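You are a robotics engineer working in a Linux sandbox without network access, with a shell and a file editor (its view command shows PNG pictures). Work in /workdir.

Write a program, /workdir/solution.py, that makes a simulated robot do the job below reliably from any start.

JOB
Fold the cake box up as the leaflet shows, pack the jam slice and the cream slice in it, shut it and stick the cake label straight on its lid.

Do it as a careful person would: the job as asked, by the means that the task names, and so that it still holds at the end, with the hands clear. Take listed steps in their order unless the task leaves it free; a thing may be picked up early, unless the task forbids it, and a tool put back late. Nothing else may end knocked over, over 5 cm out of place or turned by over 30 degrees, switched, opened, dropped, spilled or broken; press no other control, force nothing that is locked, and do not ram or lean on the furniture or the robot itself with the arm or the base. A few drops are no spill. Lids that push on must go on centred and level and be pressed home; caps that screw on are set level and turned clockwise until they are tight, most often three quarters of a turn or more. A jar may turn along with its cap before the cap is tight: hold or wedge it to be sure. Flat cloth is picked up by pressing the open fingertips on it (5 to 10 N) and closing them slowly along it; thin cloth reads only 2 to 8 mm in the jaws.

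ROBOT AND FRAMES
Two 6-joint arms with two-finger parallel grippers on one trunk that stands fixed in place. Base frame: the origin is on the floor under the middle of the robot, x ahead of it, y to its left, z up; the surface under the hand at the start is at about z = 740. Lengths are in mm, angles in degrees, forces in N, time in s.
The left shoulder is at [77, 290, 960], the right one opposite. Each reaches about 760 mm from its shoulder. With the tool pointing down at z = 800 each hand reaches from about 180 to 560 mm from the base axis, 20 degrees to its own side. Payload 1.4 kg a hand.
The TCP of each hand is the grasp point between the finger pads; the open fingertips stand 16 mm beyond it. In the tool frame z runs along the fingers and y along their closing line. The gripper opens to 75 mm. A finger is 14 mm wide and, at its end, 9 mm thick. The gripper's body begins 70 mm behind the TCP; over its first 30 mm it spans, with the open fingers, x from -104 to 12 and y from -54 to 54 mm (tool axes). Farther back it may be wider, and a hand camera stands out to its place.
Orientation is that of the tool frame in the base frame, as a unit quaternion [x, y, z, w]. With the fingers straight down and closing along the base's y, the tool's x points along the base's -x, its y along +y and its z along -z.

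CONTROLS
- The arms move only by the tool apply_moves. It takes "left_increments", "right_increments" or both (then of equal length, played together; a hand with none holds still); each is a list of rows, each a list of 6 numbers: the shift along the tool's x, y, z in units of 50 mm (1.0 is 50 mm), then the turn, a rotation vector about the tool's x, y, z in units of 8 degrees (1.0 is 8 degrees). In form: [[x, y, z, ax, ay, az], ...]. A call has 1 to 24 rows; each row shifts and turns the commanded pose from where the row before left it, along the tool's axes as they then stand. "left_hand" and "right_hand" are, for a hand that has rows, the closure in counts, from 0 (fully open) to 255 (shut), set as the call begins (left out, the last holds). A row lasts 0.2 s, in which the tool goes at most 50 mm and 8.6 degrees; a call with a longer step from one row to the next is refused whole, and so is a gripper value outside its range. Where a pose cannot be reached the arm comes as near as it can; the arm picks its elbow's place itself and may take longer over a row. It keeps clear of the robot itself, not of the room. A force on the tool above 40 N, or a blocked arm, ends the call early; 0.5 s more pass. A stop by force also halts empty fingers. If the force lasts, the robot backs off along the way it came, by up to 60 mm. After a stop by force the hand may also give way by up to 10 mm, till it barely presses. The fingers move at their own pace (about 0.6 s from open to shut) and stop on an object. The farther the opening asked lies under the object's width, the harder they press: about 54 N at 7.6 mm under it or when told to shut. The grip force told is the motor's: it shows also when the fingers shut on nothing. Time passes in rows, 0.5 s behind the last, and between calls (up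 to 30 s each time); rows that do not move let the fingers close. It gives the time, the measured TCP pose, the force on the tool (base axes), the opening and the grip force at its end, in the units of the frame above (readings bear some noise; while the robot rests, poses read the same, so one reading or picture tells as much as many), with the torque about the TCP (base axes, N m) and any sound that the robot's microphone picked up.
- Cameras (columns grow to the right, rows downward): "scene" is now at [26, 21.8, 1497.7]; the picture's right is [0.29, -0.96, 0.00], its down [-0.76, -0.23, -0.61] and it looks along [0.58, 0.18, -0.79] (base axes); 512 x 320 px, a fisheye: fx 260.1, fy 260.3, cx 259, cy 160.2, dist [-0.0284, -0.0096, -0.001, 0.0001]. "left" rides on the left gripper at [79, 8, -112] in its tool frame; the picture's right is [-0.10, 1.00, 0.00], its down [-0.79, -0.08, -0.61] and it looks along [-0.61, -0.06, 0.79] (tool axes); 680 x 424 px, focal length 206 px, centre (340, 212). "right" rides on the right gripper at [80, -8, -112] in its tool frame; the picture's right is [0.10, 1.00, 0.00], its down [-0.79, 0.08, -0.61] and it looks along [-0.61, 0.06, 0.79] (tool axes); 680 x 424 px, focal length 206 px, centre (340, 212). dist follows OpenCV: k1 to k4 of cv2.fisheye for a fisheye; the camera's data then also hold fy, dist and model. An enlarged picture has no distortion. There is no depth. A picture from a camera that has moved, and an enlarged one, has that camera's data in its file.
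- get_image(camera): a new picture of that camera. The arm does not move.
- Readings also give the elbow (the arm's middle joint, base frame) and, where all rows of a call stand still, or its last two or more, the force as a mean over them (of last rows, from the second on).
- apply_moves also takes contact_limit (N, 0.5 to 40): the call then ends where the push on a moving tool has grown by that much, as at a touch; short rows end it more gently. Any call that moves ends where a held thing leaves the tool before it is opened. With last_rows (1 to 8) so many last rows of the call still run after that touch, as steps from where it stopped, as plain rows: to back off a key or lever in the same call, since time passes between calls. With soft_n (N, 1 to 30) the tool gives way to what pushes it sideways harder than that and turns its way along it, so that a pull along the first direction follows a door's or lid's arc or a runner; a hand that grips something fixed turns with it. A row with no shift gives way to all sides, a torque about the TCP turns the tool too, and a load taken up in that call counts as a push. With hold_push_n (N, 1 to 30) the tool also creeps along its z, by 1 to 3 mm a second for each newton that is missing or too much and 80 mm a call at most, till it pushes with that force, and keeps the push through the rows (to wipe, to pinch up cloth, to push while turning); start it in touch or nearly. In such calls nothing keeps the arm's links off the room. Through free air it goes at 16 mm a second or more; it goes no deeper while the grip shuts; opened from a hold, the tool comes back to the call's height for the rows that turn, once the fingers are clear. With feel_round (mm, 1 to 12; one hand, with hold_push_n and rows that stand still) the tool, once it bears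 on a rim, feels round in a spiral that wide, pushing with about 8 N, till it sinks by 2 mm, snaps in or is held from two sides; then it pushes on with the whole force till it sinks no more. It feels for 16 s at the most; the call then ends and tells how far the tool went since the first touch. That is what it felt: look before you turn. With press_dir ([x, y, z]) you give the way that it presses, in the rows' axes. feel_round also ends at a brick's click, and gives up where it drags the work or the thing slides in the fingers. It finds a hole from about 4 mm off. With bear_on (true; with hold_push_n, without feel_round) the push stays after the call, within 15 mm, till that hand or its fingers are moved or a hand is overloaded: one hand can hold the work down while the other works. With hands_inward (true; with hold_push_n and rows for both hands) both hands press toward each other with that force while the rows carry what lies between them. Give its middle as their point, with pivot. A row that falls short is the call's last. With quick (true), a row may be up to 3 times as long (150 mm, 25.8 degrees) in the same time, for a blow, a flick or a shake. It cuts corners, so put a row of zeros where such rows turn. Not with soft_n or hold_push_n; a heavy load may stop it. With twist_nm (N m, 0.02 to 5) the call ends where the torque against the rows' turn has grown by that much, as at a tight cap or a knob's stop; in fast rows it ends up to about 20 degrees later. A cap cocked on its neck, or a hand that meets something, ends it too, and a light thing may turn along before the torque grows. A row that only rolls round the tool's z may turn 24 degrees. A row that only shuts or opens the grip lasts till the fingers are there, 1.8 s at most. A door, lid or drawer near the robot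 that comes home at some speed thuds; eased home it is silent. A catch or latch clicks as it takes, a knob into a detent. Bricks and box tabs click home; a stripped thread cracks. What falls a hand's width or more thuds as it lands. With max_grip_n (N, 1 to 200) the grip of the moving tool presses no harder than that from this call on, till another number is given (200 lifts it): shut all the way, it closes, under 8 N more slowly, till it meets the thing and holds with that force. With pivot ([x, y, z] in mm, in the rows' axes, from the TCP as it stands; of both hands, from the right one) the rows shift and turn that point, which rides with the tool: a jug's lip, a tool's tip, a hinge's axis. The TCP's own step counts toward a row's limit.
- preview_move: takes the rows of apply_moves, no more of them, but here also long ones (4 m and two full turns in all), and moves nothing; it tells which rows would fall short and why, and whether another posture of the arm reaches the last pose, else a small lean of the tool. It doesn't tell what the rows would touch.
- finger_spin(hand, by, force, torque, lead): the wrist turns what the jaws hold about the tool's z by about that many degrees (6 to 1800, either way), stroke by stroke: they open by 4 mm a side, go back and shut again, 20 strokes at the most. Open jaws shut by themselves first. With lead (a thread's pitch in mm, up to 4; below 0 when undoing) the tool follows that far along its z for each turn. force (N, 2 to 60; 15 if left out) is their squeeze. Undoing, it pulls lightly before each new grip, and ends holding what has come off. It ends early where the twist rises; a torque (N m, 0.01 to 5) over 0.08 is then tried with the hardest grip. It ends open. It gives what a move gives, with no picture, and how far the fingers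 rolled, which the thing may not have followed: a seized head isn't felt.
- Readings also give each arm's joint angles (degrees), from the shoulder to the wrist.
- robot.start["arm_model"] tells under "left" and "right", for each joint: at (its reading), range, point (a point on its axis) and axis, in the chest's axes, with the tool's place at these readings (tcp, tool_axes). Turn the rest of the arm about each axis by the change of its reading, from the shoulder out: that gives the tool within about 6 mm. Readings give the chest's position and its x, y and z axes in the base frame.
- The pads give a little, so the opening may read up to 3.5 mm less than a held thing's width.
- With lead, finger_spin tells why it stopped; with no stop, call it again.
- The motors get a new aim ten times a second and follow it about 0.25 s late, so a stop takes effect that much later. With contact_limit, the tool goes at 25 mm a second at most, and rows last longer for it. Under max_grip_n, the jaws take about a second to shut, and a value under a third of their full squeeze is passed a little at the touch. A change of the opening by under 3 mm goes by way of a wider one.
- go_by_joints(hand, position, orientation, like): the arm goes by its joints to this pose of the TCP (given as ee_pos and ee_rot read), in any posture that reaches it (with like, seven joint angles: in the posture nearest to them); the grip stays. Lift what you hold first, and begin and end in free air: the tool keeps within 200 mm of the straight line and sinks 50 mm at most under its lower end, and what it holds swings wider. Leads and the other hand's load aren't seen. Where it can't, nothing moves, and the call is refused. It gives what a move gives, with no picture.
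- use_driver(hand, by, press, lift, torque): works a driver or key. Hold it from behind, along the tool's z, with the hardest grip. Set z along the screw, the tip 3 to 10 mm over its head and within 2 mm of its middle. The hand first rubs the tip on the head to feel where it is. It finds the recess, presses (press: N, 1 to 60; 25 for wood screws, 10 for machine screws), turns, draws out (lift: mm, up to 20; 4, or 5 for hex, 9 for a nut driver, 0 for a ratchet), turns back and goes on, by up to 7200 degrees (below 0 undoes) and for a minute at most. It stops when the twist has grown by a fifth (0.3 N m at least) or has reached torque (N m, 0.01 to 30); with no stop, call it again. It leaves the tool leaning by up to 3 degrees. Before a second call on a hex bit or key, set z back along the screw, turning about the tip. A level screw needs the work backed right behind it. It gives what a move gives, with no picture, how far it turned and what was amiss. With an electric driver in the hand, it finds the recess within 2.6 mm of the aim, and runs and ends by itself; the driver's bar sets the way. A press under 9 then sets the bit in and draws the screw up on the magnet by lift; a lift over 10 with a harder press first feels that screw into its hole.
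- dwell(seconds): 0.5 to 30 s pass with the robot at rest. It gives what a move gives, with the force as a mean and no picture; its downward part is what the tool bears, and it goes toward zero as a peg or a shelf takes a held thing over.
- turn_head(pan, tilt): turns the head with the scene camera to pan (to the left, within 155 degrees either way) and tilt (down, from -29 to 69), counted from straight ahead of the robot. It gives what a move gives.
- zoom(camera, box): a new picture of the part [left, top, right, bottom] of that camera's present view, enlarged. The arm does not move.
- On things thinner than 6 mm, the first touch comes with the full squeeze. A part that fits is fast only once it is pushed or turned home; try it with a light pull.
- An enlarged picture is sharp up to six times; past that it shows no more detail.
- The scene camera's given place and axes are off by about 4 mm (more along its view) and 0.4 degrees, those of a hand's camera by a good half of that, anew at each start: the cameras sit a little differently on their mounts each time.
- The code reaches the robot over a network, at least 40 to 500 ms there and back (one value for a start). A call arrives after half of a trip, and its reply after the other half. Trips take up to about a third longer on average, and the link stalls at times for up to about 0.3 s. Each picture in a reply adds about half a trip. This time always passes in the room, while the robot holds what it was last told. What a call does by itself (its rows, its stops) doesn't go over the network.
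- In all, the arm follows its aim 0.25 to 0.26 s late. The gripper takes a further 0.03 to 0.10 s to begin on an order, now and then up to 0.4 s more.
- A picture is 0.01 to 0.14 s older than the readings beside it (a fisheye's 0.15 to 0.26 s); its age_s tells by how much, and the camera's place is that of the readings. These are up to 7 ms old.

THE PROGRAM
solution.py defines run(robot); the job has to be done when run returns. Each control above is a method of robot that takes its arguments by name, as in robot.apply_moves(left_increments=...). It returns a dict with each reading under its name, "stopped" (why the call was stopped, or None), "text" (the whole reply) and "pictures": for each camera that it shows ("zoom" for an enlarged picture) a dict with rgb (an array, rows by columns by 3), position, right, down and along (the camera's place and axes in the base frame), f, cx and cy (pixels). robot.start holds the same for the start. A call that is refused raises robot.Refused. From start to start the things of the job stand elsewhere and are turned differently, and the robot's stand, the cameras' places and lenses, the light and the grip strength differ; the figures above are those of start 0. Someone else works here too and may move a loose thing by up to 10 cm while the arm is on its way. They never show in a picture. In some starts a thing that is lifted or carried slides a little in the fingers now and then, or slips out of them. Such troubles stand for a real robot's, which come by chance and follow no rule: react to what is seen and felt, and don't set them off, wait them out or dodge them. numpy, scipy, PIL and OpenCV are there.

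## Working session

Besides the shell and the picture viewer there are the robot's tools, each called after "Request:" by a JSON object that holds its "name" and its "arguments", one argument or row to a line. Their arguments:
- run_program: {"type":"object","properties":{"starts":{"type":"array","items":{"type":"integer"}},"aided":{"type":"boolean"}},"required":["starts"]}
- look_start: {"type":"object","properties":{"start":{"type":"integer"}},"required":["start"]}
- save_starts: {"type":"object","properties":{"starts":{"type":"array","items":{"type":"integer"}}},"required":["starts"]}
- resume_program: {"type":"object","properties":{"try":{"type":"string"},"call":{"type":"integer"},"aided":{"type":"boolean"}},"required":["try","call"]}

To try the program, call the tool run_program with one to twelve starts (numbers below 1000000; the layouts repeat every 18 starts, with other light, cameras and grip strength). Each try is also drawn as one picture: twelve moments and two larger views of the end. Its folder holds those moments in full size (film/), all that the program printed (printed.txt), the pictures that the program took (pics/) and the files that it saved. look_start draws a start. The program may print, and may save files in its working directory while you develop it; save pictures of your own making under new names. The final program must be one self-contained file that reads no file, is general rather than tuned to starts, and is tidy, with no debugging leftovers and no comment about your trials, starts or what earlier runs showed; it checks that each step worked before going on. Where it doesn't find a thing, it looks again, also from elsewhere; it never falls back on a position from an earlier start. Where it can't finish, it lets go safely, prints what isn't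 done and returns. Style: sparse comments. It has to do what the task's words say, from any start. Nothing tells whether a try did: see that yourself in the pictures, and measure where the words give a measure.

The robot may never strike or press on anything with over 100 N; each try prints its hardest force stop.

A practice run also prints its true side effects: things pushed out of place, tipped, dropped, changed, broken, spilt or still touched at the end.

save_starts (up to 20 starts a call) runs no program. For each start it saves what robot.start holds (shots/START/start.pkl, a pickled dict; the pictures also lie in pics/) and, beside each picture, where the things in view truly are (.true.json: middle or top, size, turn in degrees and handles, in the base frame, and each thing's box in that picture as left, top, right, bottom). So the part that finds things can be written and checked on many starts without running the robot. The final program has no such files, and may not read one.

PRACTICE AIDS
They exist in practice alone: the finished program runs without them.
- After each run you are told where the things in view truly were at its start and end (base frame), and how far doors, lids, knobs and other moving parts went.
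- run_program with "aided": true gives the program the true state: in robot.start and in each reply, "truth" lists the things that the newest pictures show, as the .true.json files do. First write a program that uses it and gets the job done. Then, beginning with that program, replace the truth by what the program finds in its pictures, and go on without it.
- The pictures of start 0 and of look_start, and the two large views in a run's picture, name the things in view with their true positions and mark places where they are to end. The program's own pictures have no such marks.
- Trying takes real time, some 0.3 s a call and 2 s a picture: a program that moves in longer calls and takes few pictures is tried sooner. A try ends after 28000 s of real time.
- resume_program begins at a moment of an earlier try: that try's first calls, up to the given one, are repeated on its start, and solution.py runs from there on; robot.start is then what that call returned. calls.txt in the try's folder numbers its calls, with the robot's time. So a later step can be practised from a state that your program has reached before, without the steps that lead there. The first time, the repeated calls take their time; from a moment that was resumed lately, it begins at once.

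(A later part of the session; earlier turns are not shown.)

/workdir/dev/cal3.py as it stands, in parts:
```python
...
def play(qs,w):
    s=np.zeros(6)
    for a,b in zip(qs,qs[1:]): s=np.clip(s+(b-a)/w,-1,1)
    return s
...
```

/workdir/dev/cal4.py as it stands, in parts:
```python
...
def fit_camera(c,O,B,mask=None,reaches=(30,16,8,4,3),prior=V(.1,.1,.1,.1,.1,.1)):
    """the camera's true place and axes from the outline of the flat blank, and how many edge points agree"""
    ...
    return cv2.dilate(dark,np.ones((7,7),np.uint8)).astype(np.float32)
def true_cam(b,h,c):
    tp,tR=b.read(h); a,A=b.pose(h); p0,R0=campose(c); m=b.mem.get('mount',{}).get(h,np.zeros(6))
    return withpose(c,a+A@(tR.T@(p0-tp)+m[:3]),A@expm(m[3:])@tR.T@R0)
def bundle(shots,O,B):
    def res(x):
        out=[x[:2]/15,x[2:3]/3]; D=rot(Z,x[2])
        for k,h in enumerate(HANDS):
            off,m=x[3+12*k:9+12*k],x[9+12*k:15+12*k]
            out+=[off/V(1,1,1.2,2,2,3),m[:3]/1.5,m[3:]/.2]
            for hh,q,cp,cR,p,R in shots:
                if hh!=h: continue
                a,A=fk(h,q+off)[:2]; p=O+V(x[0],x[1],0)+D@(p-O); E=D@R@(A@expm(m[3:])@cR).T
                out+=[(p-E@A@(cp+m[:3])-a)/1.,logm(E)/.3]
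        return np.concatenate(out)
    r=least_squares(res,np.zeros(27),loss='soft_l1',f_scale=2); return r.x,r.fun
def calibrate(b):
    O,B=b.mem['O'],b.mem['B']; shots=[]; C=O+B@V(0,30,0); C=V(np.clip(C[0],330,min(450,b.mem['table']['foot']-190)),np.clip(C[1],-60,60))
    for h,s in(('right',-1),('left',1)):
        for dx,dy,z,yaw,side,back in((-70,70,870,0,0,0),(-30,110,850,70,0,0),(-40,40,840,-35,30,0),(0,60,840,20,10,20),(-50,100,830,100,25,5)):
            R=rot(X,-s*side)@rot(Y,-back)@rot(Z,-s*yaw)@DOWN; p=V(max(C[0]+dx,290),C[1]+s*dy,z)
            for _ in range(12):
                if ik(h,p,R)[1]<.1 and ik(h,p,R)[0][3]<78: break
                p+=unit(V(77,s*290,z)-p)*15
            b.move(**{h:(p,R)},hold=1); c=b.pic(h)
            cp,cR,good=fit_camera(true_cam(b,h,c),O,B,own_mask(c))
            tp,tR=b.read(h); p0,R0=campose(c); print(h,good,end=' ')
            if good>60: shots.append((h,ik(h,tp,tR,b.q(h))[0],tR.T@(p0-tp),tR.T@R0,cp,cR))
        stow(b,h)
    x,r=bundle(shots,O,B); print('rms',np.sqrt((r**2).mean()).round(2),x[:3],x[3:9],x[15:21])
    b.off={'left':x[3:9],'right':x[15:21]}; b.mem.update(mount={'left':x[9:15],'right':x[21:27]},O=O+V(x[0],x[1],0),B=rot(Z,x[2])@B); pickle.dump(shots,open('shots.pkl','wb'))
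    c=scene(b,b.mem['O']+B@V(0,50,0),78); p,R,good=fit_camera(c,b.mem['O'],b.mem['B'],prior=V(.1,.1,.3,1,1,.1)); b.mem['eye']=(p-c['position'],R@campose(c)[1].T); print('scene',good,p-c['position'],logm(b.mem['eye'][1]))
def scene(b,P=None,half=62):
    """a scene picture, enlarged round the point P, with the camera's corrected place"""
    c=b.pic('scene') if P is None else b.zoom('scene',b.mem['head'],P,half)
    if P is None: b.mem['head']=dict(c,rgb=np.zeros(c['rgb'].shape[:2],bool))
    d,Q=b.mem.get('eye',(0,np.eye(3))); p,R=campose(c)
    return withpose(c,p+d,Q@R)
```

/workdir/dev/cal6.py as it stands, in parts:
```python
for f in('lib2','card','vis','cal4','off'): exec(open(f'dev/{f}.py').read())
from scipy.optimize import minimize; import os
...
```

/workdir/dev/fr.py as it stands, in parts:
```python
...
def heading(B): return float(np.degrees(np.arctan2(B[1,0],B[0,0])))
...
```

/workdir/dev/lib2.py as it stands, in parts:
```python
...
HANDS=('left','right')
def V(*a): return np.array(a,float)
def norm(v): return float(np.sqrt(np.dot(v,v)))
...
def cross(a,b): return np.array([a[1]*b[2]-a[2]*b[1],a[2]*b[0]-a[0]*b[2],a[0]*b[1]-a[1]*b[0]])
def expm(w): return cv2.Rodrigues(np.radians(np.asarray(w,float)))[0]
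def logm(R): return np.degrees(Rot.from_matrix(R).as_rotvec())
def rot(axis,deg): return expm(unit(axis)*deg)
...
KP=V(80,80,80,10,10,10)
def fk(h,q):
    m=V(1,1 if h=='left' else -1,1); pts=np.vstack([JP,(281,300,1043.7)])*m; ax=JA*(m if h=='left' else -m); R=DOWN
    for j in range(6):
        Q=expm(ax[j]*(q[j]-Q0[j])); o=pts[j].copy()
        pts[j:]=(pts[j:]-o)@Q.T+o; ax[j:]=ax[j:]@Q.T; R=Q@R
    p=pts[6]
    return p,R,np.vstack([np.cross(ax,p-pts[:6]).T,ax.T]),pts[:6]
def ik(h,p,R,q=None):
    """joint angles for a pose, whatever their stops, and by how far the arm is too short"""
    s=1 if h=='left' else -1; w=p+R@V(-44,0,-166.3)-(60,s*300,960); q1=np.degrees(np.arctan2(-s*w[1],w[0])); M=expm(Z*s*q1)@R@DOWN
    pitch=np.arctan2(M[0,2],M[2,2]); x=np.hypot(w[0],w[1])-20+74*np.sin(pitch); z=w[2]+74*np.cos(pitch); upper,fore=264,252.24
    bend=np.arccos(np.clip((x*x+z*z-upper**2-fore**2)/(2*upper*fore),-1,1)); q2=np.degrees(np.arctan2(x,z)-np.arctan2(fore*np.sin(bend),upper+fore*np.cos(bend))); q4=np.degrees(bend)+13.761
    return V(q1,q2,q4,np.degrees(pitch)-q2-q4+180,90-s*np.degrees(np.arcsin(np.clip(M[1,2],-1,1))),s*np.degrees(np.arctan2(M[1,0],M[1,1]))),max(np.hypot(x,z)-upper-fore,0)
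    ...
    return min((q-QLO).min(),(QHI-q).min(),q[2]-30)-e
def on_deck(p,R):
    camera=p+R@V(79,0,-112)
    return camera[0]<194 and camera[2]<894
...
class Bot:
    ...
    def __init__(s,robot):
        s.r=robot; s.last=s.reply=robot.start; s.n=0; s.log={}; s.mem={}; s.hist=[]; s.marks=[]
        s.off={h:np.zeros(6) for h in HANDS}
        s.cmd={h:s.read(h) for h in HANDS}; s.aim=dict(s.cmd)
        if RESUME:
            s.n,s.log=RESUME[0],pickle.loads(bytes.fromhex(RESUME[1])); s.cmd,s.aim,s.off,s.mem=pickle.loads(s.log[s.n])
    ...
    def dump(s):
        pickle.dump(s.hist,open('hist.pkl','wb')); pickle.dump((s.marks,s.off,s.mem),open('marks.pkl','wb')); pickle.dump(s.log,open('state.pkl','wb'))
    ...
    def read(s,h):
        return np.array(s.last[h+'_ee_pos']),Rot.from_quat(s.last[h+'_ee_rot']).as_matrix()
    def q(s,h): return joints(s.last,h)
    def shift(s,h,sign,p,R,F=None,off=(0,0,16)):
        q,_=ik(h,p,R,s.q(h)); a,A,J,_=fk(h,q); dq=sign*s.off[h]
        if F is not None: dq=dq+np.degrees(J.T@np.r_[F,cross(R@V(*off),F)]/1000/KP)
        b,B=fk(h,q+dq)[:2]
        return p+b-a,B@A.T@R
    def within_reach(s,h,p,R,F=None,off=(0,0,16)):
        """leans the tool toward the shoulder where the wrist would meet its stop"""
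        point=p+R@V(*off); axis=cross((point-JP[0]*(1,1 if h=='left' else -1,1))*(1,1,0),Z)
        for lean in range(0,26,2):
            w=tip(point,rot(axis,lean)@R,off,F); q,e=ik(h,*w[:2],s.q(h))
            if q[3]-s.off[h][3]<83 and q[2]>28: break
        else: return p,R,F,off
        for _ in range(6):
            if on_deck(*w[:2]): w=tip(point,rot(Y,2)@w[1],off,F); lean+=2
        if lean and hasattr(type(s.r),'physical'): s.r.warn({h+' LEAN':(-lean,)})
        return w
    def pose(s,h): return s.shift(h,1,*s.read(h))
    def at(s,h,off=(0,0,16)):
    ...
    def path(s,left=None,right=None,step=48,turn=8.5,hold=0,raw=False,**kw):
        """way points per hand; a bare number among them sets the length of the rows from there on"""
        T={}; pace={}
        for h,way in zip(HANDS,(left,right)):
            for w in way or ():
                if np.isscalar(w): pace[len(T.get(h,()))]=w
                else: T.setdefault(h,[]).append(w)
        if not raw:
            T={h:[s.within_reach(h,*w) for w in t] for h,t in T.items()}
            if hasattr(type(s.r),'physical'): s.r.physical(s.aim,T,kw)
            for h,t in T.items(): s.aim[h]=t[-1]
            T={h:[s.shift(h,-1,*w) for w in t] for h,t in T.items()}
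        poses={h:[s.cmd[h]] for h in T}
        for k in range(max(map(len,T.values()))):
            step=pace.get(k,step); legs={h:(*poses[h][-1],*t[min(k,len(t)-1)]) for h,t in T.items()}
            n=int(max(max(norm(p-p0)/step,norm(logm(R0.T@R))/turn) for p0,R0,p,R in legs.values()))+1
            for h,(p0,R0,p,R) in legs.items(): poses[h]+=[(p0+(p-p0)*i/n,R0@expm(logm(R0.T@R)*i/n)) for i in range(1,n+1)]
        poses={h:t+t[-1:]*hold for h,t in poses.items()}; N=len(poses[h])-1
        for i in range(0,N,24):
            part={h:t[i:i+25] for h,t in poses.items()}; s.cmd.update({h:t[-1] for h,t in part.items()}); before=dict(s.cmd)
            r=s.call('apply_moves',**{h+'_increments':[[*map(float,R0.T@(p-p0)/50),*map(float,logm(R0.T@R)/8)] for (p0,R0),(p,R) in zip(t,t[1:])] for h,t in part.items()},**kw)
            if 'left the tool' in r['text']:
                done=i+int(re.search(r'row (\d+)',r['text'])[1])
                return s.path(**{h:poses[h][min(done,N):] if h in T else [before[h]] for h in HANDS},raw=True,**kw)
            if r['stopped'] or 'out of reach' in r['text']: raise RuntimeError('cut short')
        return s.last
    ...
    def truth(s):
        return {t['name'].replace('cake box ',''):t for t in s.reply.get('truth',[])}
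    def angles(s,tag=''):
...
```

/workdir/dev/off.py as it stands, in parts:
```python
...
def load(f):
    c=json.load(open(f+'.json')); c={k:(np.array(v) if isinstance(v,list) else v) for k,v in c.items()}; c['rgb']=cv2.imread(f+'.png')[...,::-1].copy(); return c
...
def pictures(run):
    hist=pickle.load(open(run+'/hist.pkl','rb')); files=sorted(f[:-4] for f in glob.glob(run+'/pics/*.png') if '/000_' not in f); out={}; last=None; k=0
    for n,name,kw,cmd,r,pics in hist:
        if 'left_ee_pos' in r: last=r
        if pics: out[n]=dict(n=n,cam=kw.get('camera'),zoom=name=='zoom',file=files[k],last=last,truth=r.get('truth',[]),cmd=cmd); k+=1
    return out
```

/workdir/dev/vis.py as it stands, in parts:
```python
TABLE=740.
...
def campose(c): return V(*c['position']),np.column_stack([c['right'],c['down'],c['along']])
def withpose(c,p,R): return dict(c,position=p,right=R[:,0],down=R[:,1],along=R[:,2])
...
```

```bash
cd /workdir
python3 - <<'E'
s=open('/workdir/dev/lib2.py').read()
a=s.index('    def shift(s,h'); z=s.index('    def within_reach')
s=s[:a]+'''    def command(s,h,p,R,F=None,off=(0,0,16)):
        """what to ask for so that the tool truly gets to p, R and pushes there with the force F"""
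        t,Q=arm_shift(h,s.off[h]); q=ik(h,Q.T@(p-t),Q.T@R)[0]; q=MID+(q-s.off[h][:6]-MID)/GAIN
        if F is not None: q=q+np.degrees(fk(h,q)[2].T@np.r_[F,cross(R@V(*off),F)]/1000/KP)
        return fk(h,q)[:2]
    def angles_now(s,h):
        q=ik(h,*s.read(h))[0]
        return q-PLAY*np.tanh((ik(h,*s.cmd[h])[0]-q)/.3)
'''+s[z:]
s=s.replace("def pose(s,h): return s.shift(h,1,*s.read(h))","def pose(s,h): return true_pose(h,s.angles_now(h),s.off[h])")
s=s.replace("T={h:[s.shift(h,-1,*w) for w in t]","T={h:[s.command(h,*w) for w in t]").replace("s.off={h:np.zeros(6) for h in HANDS}","s.off={h:np.zeros(9) for h in HANDS}")
s=s.replace("def on_deck(",'''MID=V(20,40,90,50,90,0); GAIN=1-V(7,0,2.5,7,3.5,0)/1000; PLAY=V(.16,0,0,.06,.04,.03); HOME=V(0,45,85,50,90,0)
def arm_shift(h,error):
    """the joints' zero errors turn the tool but hardly move it at HOME; the shoulders sag a little"""
    s=1 if h=='left' else -1; Q=expm((.41*s,-.22,0)); o=V(60,300*s,919)
    return o-Q@o+error[6:]+fk(h,HOME)[0]-fk(h,HOME+error[:6])[0],Q
def true_pose(h,q,error):
    t,Q=arm_shift(h,error); p,R=fk(h,MID+(q-MID)*GAIN+error[:6])[:2]
    return t+Q@p,Q@R
def on_deck(''')
open('/workdir/dev/lib2.py','w').write(s)
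s=open('/workdir/dev/cal4.py').read()
a=s.index('def true_cam'); z=s.index('def calibrate')
s=s[:a]+'''def true_cam(b,h,c):
    tp,tR=b.read(h); a,A=b.pose(h); p0,R0=campose(c); m=b.mem.get('mount',{}).get(h,np.zeros(6)); R=A@tR.T@R0
    return withpose(c,a+A@tR.T@(p0-tp)+R@m[:3],R@expm(m[3:]))
def bundle(shots,O):
    """the blank's shift and turn, then each arm's errors and its camera's mount"""
    spread=np.r_[6,6,.5,np.tile((.45,.15,.25,2.2,1.4,2.4,.6,.9,1.2,1.65,1.65,2.3,.1,.1,.3),2)]
    def misfit(x):
        out=[x/spread]; D=rot(Z,x[2])
        for h,q,at,axes,p,R in shots:
            e=x[3:18] if h=='left' else x[18:]; a,A=true_pose(h,q,e[:9]); cam=A@axes
            out+=[(O+V(*x[:2],0)+D@(p-O)-a-A@at-cam@e[9:12])/.5,logm(D@R@(cam@expm(e[12:])).T)/.1]
        return np.concatenate(out)
    r=least_squares(misfit,np.zeros(33),loss='soft_l1',f_scale=3,x_scale=spread,ftol=1e-4); return r.x,r.fun
'''+s[z:]
s=s.replace("shots.append((h,ik(h,tp,tR,b.q(h))[0],","shots.append((h,b.angles_now(h),").replace("bundle(shots,O,B)","bundle(shots,O)").replace("x[:3],x[3:9],x[15:21])","x[:3],x[3:18],x[18:])")
s=s.replace("b.off={'left':x[3:9],'right':x[15:21]}; b.mem.update(mount={'left':x[9:15],'right':x[21:27]}","b.off={'left':x[3:12],'right':x[18:27]}; b.mem.update(mount={'left':x[12:18],'right':x[27:]}")
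s=s.replace("O,B=b.mem['O'],b.mem['B']; shots=[];","O,B=b.mem['O'],b.mem['B']; c=scene(b,O+B@V(0,50,0),78); p,R,good=fit_camera(c,O,B,prior=V(.1,.1,.3,1,1,.1)); p0,R0=campose(c)\n    Q=R0@R.T; O=b.mem['O']=V(*(p0+Q@(O-p))[:2],TABLE); B=b.mem['B']=rot(Z,heading(Q@B)); shots=[];")
s=s.replace("    c=scene(b,b.mem['O']+B@V(0,50,0),78); p,R,good=fit_camera(c,b.mem['O'],b.mem['B'],prior=V(.1,.1,.3,1,1,.1))","    p,R,good=fit_camera(c,b.mem['O'],b.mem['B'],prior=V(.2,.2,.2,.7,.7,.7))")
open('/workdir/dev/cal4.py','w').write(s)
E
cat > dev/recal.py <<'E'
for f in('lib2','card','vis','cal4','off'): exec(open(f'dev/{f}.py').read())
D=pickle.load(open('dev/calE.pkl','rb')); OUT={}
for run,O,B,rows in D[5:]:
    shots=[]
    for r in rows:
        h=r['h']; q=ik(h,r['tp'],r['tR'])[0]; shots.append((h,q-PLAY*np.tanh((ik(h,*r['cmd'])[0]-q)/.3),r['tR'].T@(r['p0']-r['tp']),r['tR'].T@r['R0'],r['p'],r['R']))
    t0=time.time(); x,res=bundle(shots,O); print(run,x[:3].round(2).tolist(),np.sqrt((res**2).mean()).round(2),x[3:18],x[18:],round(time.time()-t0,1)); OUT[run]=(x,O,B)
pickle.dump(OUT,open('dev/recal.pkl','wb'))
E
python3 dev/recal.py; cat > /tmp/t4.py <<'E'
for f in('lib2','card','vis','cal4','off'): exec(open(f'dev/{f}.py').read())
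for run,(x,O0,B0) in pickle.load(open('dev/recal.pkl','rb')).items():
    hist=pickle.load(open(run+'/hist.pkl','rb')); marks=pickle.load(open(run+'/marks.pkl','rb'))[0]; H={e[0]:e for e in hist}; print(run)
    for n,tag,A,O,B in marks:
        if 'lift' not in tag: continue
        h=tag.split()[1]; e=x[3:12] if h=='left' else x[18:27]; out=[]
        for k in(n,n+1,n+2):
            if k not in H: continue
            r=H[k][4] if k>n else H[k-1][4]; T={t['name'].replace('cake box ',''):t for t in H[k][4]['truth']}
            if k==n: Ot=V(*T['cake box']['centre'][:2],740)+V(*x[:2],0); Bt=rot(Z,T['cake box']['yaw'])
            rd=V(*r[h+'_ee_pos']),Rot.from_quat(r[h+'_ee_rot']).as_matrix(); q=ik(h,*rd)[0]; p,R=true_pose(h,q-PLAY*np.tanh((ik(h,*H[k][3][h])[0]-q)/.3),e)
            tips=[Bt.T@(p+R@V(0,y,16)-Ot) for y in(-8,8)]; t=min(tips,key=lambda t:norm(t[:2]-(0,148 if abs(t[1]-148)<15 else 0)))
            out+=[t]+([np.degrees(np.arctan2(*(-Bt.T@R[:,2])[[0,2]])).round(1),np.degrees(np.arctan2(*(-Bt.T@R[:,2])[[1,2]])).round(1)] if k==n else[{''.join(w[0] for w in a.split()):int(v['now']) for a,v in T.items() if abs(v.get('now',0))>1 and abs(v['now']-prev.get(a,0))>1}])
            if k==n: prev={a:v.get('now',0) for a,v in T.items()}
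        print(' ',n,h[0],*out)
E
python3 /tmp/t4.py
```

```text
runs/073_start0 [-0.66, -0.52, -0.1] 0.67 [ 0.5 -0.  -0.1 -2.7  0.7 -0.  -0.1  0.4 -1.2  1.1  0.3  1.2  0.1  0.   0.2] [ 0.2  0.   0.2 -0.8  0.9  2.2  0.1 -0.4 -0.  -1.7  1.2  1.7 -0.  -0.   0.1] 5.1
runs/073_start10 [-1.19, 0.27, -0.21] 0.74 [ 0.4  0.   0.1 -1.6  1.   5.1 -0.   0.9 -0.6  0.9 -2.2 -2.   0.1  0.   0.1] [ 0.4 -0.  -0.   1.7  0.1  2.1  0.  -0.9  0.8 -1.4  3.6 -1.  -0.1  0.   0.1] 6.2
runs/073_start14 [1.45, 0.69, 0.04] 0.55 [-0.5  0.   0.1  1.4 -0.7 -0.   0.1 -0.8 -1.   1.3 -0.5 -1.1 -0.  -0.  -0.4] [ 0.  -0.  -0.2 -1.2  0.6  3.1 -0.1  0.8 -0.7 -0.3 -1.1 -1.8  0.1 -0.   0.1] 6.4
runs/073_start3 [2.06, 0.77, 0.04] 0.65 [ 0.2 -0.   0.   1.2  0.3  0.1 -0.1  0.1 -0.8 -1.3  0.  -2.9  0.  -0.1 -0.6] [-0.2  0.   0.2 -0.9  0.3 -5.   0.1 -0.1 -0.2 -0.6  0.3  0.8  0.   0.1  0.4] 8.0
runs/073_start5 [-0.38, -0.01, -0.05] 0.77 [-0.4 -0.  -0.2 -2.7 -2.4 -1.3  0.1 -0.4 -0.1  0.6  0.   3.4  0.1 -0.  -0.2] [ 0.4 -0.   0.   5.5  1.4 -1.3 -0.1  0.4 -0.1 -1.5 -1.7 -4.6 -0.1 -0.1 -0.2] 6.6
runs/073_start7 [1.36, -0.14, -0.11] 0.89 [-0.2  0.  -0.1  3.5 -1.1  3.9 -0.1 -0.1 -0.9  0.5  2.1  1.9 -0.1 -0.  -0.1] [-0.9  0.   0.   1.  -3.2  0.7  0.1  0.1  0.   0.1  3.1  1.8 -0.1  0.   0.1] 6.1
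runs/073_start0
  60 r [202.5 -16.9   5.9] -3.2 0.2 [188.1 -13.6  17.5] {'riw': 9, 'rwt': 9} [173.8 -16.9  32.1] {'riw': 14, 'rwt': 28}
  89 l [-201.2  -17.8    5.6] 2.6 -0.2 [-190.5  -17.6   15.5] {'liw': 8, 'lwt': 8} [-179.1  -17.4   36.6] {'liw': 17, 'lwt': 26}
  108 r [129.1 151.5   6.8] -2.9 -0.3 [115.9 150.4  20.2] {'rlw': 26} [ 46.7 147.1  14. ] {'rlw': 171}
  123 l [-130.3  148.7    6.7] 3.1 -0.1 [-114.2  147.5   18.5] {'llw': 24} [-53.6 144.9  13.4] {'llw': 158}
  148 r [ -23.3 -107.7    5.2] 0.3 3.1 [-20.3 -89.5  26.1] {'fw': 29} [-20.2 -72.4  44.7] {'fw': 58}
  163 l [-22.3 242.    4.6] 0.1 -2.9 [-20.1 227.4  21.8] {'tf': 28} [-20.2 168.2  35.2] {'tf': 119}
runs/073_start10
  60 l [-200.1  -14.3    4.8] 2.8 -0.3 [-189.5  -13.2   14. ] {'liw': 7, 'lwt': 7} [-182.8  -14.7   26.4] {'liw': 14, 'lwt': 18}
runs/073_start14
  60 l [-201.1  -19.1    5.1] 3.0 -0.1 [-188.2  -18.4   13.9] {'liw': 7, 'lwt': 7} [-170.2  -17.    35.7] {'liw': -1, 'lwt': 1}
  89 r [201.5 -17.2   3.5] -3.1 0.1 [190.6 -16.9  11.4] {'riw': 6, 'rwt': 6} [178.2 -16.9  37.2] {'riw': 17, 'rwt': 26}
  108 r [129.6 149.4   3.4] 4.0 -15.2 [116.8 146.8  17.6] {'rlw': 18} [ 48.  141.5  11.9] {'rlw': 12}
  123 l [-130.3  148.3    9.3] 0.0 -15.8 [-114.7  144.1   17.7] {'llw': 19} [-43.6 145.1  14.8] {'llw': 172}
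runs/073_start3
  60 l [-199.2  -16.3    4.6] 3.1 -0.4 [-189.3  -18.1   15.1] {'liw': 8, 'lwt': 8} [-178.5  -19.1   35.4] {'liw': 17, 'lwt': 25}
  89 r [201.8 -19.3   4.4] -3.1 0.0 [189.  -18.3  12.2] {'riw': 6, 'rwt': 6} [178.6 -18.2  35.1] {'riw': 17, 'rwt': 24}
  108 r [131.  147.1   0.2] -3.1 0.2 [117.4 147.5  13.5] {'rlw': 15} [ 50.  147.   13.4] {'rlw': 163}
  124 l [-129.5  146.8    1. ] 3.2 -0.1 [-111.5  146.9   23.6] {'llw': 33} [-51.9 144.5  13.3] {'llw': 158}
  149 r [ -25.1 -106.5    4.1] 0.4 3.2 [-22.7 -87.3  24.8] {'fw': 28} [-22.  -74.2  40.9] {'fw': 51}
  164 l [-23.6 242.1   3. ] 0.1 -3.3 [-22.2 226.3  22.7] {'tf': 29} [-22.4 166.5  33.7] {'tf': 121}
runs/073_start5
  51 l [-201.6  -13.8    8. ] 3.2 -0.5 [-189.7  -15.9   14.8] {'liw': 7, 'lwt': 7} [-171.4  -16.    37.2] {}
  80 r [200.3 -19.3   3.5] -9.6 11.0 [190.  -15.7  15.3] {'riw': 7, 'rwt': 7} [188.7 -19.4  21.5] {'riw': 10, 'rwt': 9}
runs/073_start7
  60 l [199.6  17.7   3.9] -3.2 0.4 [186.5  15.4  15.5] {'riw': 8, 'rwt': 8} [168.6  16.4  36.3] {}
  100 l [200.4  21.6   1.5] -3.0 -0.7 [187.4  20.3  10.4] {'riw': 5, 'rwt': 5} [169.9  13.9  39.1] {}
```

```bash
cd /workdir && sed -n '/^148\|^15[0-9]/,$p' runs/073_start0/printed.txt | head -108 | sed 's/ -\?[0-9]*\.0 / /; s/  */ /g' | cut -c1-150
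```

```text
150 233 75 fw=58 lfe=0 rfe=0 | 353 -63 [-21 -70 44] [-6 0 -3]
152 237 front fw=26 lfe=0 rfe=0 | 353 -63 [ -24 -108 73] [ 3 -4 3]
165 256 110 fw=26 bw=0 l=0 tf=120 rbe=0 | 353 -64 [-21 168 34] [-3 -1 0]
176 270 grip fw=26 bw=0 l=0 tf=58 rbe=0? | 353 -63 [-21 201 18] [-1 -2 2]
177 274 (78, 88, 96, -1, 1) fw=26 bw=78 l=8 tf=9 rbe=0? | 353 -62 [-21 61 165] [ 14 -21 9]
178 277 (35, 12, 36, 2, -1) fw=26 bw=20 l=-5 tf=24 rbe=0? | 353 -62 [-23 201 54] [ 2 -4 -2]
179 278 (48, 2, 36, 5) fw=26 bw=41 l=-39 tf=35 rbe=0? | 353 -63 [-23 193 51] [ 1 -9 0]
180 280 (112, 22, 66, 8, -1) fw=26 bw=128 l=-96 tf=29 rbe=0? | 353 -63 [-20 101 110] [ 3 -5 -1]
181 281 (155, 50, 78, 11, -1) fw=26 bw=147 l=-117 tf=53 rbe=0? | 353 -63 [-22 81 98] [ 3 -13 -3]
182 283 (170, 56, 80, 17, -1) fw=26 bw=151 l=-137 tf=76 rbe=-31 | 353 -63 [-23 85 72] [ 0 -14 -2]
183 285 (95, 4, 100, 2) fw=26 bw=109 l=-104 tf=92 rbe=-31? | 353 -63 [-21 116 82] [ 3 -4 0]
186 290 back fw=26 bw=90 l=-63 tf=48 rbe=-12 | 353 -62 [-21 130 136] [ 1 -1 3]
193 299 pin fw=26 lfe=0 rfe=0? bw=75 l=-63 | 353 -62 [-31 28 -1] [ 2 -2 -15]
194 303 120 fw=126 lfe=0 rfe=0 bw=75 l=-63 | 353 -61 [-30 -12 42] [-3 -3 -1]
195 306 168 fw=160 lfe=-62 rfe=-62 bw=75 l=-63 | 353 -61 [-30 -3 19] [ -1 0 -16]
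198 312 front fw=86 lfe=-35 rfe=-35 bw=75 l=-63 | 353 -61 [-35 -64 75] [ 4 -4 3]
208 330 carried | 351 -10 [140 1 79] [ 2 -3 2]
222 345 at fw=85 rfe=-34 | 351 -8 [106 -66 27] [ 5 -2 0]
224 349 grip fw=90 rfe=20 | 350 -8 [112 -36 27] [4 0 0]
225 353 152 fw=90 rfe=150 | 351 -8 [ 54 -31 27] [ 2 -2 -2]
229 358 ear fw=86 rfe=77 | 350 -8 [ 83 -25 80] [ 3 -2 4]
234 364 at bw=73? rbe=-12 rlw=94 l=-64? | 350 -8 [107 68 29] [ 1 -3 -1]
236 368 grip bw=73? rbe=12 rlw=88 l=-64? | 352 -8 [112 43 25] [ 4 -6 2]
237 372 152 bw=89 rbe=148 rlw=86 l=-75 | 350 -8 1 [55 28 28] [ 5 -3 -2]
241 377 ear bw=89? rbe=76 rlw=86? l=-75? | 351 -8 [ 83 -13 77] [ 7 -4 3]
258 395 at fw=86 lfe=-34 | 351 -9 [-110 -65 26] [0 0 1]
260 399 grip fw=90 lfe=19 | 352 -9 [-114 -36 24] [0 1 2]
261 403 152 fw=89 lfe=147 | 353 -9 [-57 -29 25] [2 0 0]
265 408 ear fw=86 lfe=76 | 351 -10 [-86 -23 80] [ 0 -2 3]
270 414 at bw=89? lbe=-12 llw=83 l=-75? | 351 -10 [-111 70 28] [2 0 0]
272 418 grip bw=89? lbe=13 llw=81 l=-75? | 353 -10 [-117 42 25] [1 1 2]
273 423 152 bw=89 lbe=148 llw=81 l=-73 | 352 -10 [-57 30 26] [ 2 1 -1]
277 427 ear bw=89? lbe=76 llw=81? l=-73? | 352 -10 [-86 -13 77] [-2 -2 2]
284 435 pull fw=81 bw=74 rfe=81 rbe=77 row=56 rwt=46 riw=-0 | 352 -10 [108 -8 66] [2 0 2]
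290 441 free fw=81 bw=74 rfe=77 rbe=76 row=25 rwt=72 riw=2 | 352 -10 [148 -6 7] [3 1 1]
291 445 75 fw=78 bw=70 rfe=89 rbe=88 row=88 rwt=72 riw=2 | 352 -10 [87 1 42] [ 3 -2 1]
292 447 tilt fw=78 bw=70 rfe=89 rbe=88 row=87 rwt=72 riw=2 | 352 -10 [89 -3 40] [ 3 -2 1]
294 452 down fw=78 bw=70 rfe=90 rbe=90 row=89 rwt=80 riw=61 | 352 -10 [86 -8 3] [ 3 0 -5]
 [295] ['stopped in row 4 (right hand): the held thing left the tool; the commanded pose is now the measured one']
296 454 28 fw=79 bw=69 rfe=94 rbe=93 row=90 rwt=78 riw=78 | 353 -11 [86 -6 4] [ 4 -2 -3]
297 456 18 fw=79 bw=69 rfe=91 rbe=90 row=90 rwt=78 riw=91 | 353 -10 [88 -6 4] [-1 1 -3]
 [298] ['stopped in row 3 (right hand): the held thing left the tool; the commanded pose is now the measured one']
299 459 11 fw=79 bw=69 rfe=89 rbe=89 row=89 rwt=74 riw=104 | 353 -9 [88 -5 4] [-1 1 -3]
301 462 pinch fw=79 bw=69 rfe=89 rbe=89 row=90 rwt=77 riw=103 | 353 -9 [85 -5 10] [-1 -1 3]
 gap 6.2 8.4
302 467 slide fw=80 bw=69 rfe=89 rbe=89 row=89 rwt=81 riw=99 | 353 -9 [86 -7 2] [ 0 -1 -13]
305 470 pinch fw=80 bw=69 rfe=89 rbe=89 row=89 rwt=81 riw=100 | 353 -9 [85 -5 9] [-2 0 3]
 gap 6.1 24.4
306 475 slide fw=80 bw=68 rfe=89 rbe=89 row=89 rwt=82 riw=98 | 353 -9 [86 -7 7] [ -1 0 -20]
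309 479 pinch fw=80 bw=68 rfe=89 rbe=89 row=89 rwt=82 riw=98 | 353 -9 [85 -6 9] [-2 0 3]
 gap 6.6 3.0
310 483 slide fw=81 bw=68 rfe=89 rbe=89 row=89 rwt=84 riw=96 | 353 -9 [85 -7 3] [ 0 -1 -12]
314 486 side fw=81 bw=68 rfe=89 rbe=89 row=89 rwt=84 riw=95 | 353 -9 [121 -4 86] [ 0 -2 2]
329 505 pull fw=82 bw=68? lfe=80 lbe=75 low=50 lwt=51 liw=2 | 354 -7 [-117 -13 64] [-4 -3 2]
335 511 free fw=84 bw=68? lfe=72 lbe=75 low=22 lwt=74 liw=6 | 353 -7 [-159 -10 5] [-3 -5 1]
336 515 75 fw=82 bw=68? lfe=87 lbe=84 low=79 lwt=74 liw=6 | 353 -7 [-99 -5 40] [0 1 1]
337 517 tilt fw=82 bw=68? lfe=87 lbe=84 low=78 lwt=74 liw=6 | 353 -7 [-99 -10 36] [ 1 -1 -7]
 [339] ['heard: click']
339 522 down fw=85 bw=68? lfe=89 lbe=89 low=88 lwt=88 liw=63 | 353 -7 [-100 -16 4] [-1 1 -8]
 [340] ['stopped in row 4 (left hand): the held thing left the tool; the commanded pose is now the measured one']
341 525 28 fw=85 bw=68? lfe=92 lbe=92 low=91 lwt=88 liw=68 | 354 -7 [-90 -14 3] [-3 -1 -4]
342 527 18 fw=85 bw=68? lfe=90 lbe=92 low=90 lwt=86 liw=80 | 354 -8 [-90 -13 3] [-2 -1 -4]
 [343] ['stopped in row 3 (left hand): the held thing left the tool; the commanded pose is now the measured one']
344 529 11 fw=85 bw=68? lfe=90 lbe=90 low=90 lwt=73 liw=102 | 354 -7 [-91 -13 3] [-2 1 -4]
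346 532 pinch fw=85 bw=68? lfe=90 lbe=90 low=90 lwt=78 liw=103 | 354 -7 [-90 -11 6] [1 0 3]
 gap 6.1 9.0
 [347] ['heard: click']
347 537 slide fw=85 bw=68? lfe=90 lbe=90 low=90 lwt=88 liw=93 | 354 -7 [-91 -13 2] [ 2 2 -15]
351 541 side fw=85 bw=67 lfe=89 lbe=90? low=89 lwt=88 liw=91 | 354 -7 [-120 -4 86] [0 0 3]
TRAY 354
 jam slice 0.83 [ 1.9 -2. 0. ] -0.2
 close jam slice 0.61 [-1.5 0.5 0. ] -0.8
 took jam slice 0.48751413302014157 20 41.5
 down 41.5
 packed (array([34.2, 3.8, 15. ]), -89.48751413302013, 0)
 cream slice 0.82 [ 1.6 -1.6 0. ] -0.7
 close cream slice 0.68 [-1.1 -0.5 0. ] -1.2
 took cream slice 0.48751413302014157 20 41.2
 down 41.2
 packed (array([-29.9, 3. , 15. ]), 90.51248586697987, 0)
407 611 push fw=90 bw=67 l=-72 tf=45? llw=81? rlw=85 | 362 -12 [ 54 98 133] [ 10 -12 -1]
408 614 push fw=90 bw=67? l=-72? tf=45? llw=81? rlw=85 | 362 -12 [ 62 38 113] [ 4 -3 0]
409 615 push fw=90 bw=67? l=-72? tf=45? llw=81? rlw=85? | 362 -12 [ 62 30 101] [2 0 1]
410 616 push fw=90 bw=67? l=-72? tf=45? llw=81? rlw=85 | 362 -12 [61 32 97] [ 5 -5 0]
415 624 wedge fw=90 bw=67 l=-72 tf=45? llw=81? rlw=85 | 362 -12 [60 7 84] [ 5 -9 2]
416 626 125 fw=90 bw=67 l=-72? tf=45? llw=81? rlw=85 | 362 -12 [ 64 -24 76] [ 8 -11 1]
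417 627 138 fw=90 bw=67 l=-72? tf=45? llw=81? rlw=85 | 362 -12 [ 69 -40 61] [ 8 -8 2]
418 629 148 fw=90 bw=67 l=-72? tf=45? llw=81? rlw=85? | 362 -12 [ 71 -48 47] [ 8 -3 3]
419 630 157 fw=90 bw=67 l=-72? tf=45? llw=81? rlw=85? | 362 -12 [ 71 -49 43] [ 4 -2 -1]
420 631 (158, 20) fw=90 bw=67 l=-72? tf=45? llw=81? rlw=85? | 362 -12 [ 68 -51 48] [2 0 1]
421 632 (159, 8) fw=90 bw=67 l=-72? tf=45? llw=81? rlw=85? | 362 -12 [ 65 -55 54] [1 1 1]
422 633 (161, 0) fw=90 bw=67 l=-72? tf=45? llw=81? rlw=85? | 362 -12 [ 63 -55 57] [ 3 -1 2]
423 635 (172, 6) fw=90 bw=67 l=-72? tf=45? llw=81? rlw=85? | 362 -12 [ 63 -58 49] [ 4 -2 1]
424 636 (180, 7) fw=90 bw=67 l=-72? tf=45? llw=81? rlw=85? | 362 -12 [ 65 -60 41] [1 1 0]
425 638 (181, 12) fw=90 bw=67 l=-72? tf=45? llw=81? rlw=85? | 361 -13 [ 70 -68 30] [ 3 -2 1]
426 640 shut fw=90 bw=67 l=-72? tf=45? llw=81? rlw=85 | 361 -13 [ 54 -47 119] [ 4 -4 2]
[428] [361.0, -13.0, 741.0] 0 {'lbe': 89, 'lfe': 89, 'liw': 91, 'low': 89, 'lwt': 88, 'rbe': 89, 'rfe': 89, 'riw': 90, 'rlw': 85, 'row': 89, 'rwt': 88
Traceback (most recent call last):
 File "solution.py", line 156, in run
 try: main(b)
 ~~~~^^^
 File "solution.py", line 621, in main
 rest(b,prepare(b))
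 ~~~~^^^^^^^^^^^^^^
```

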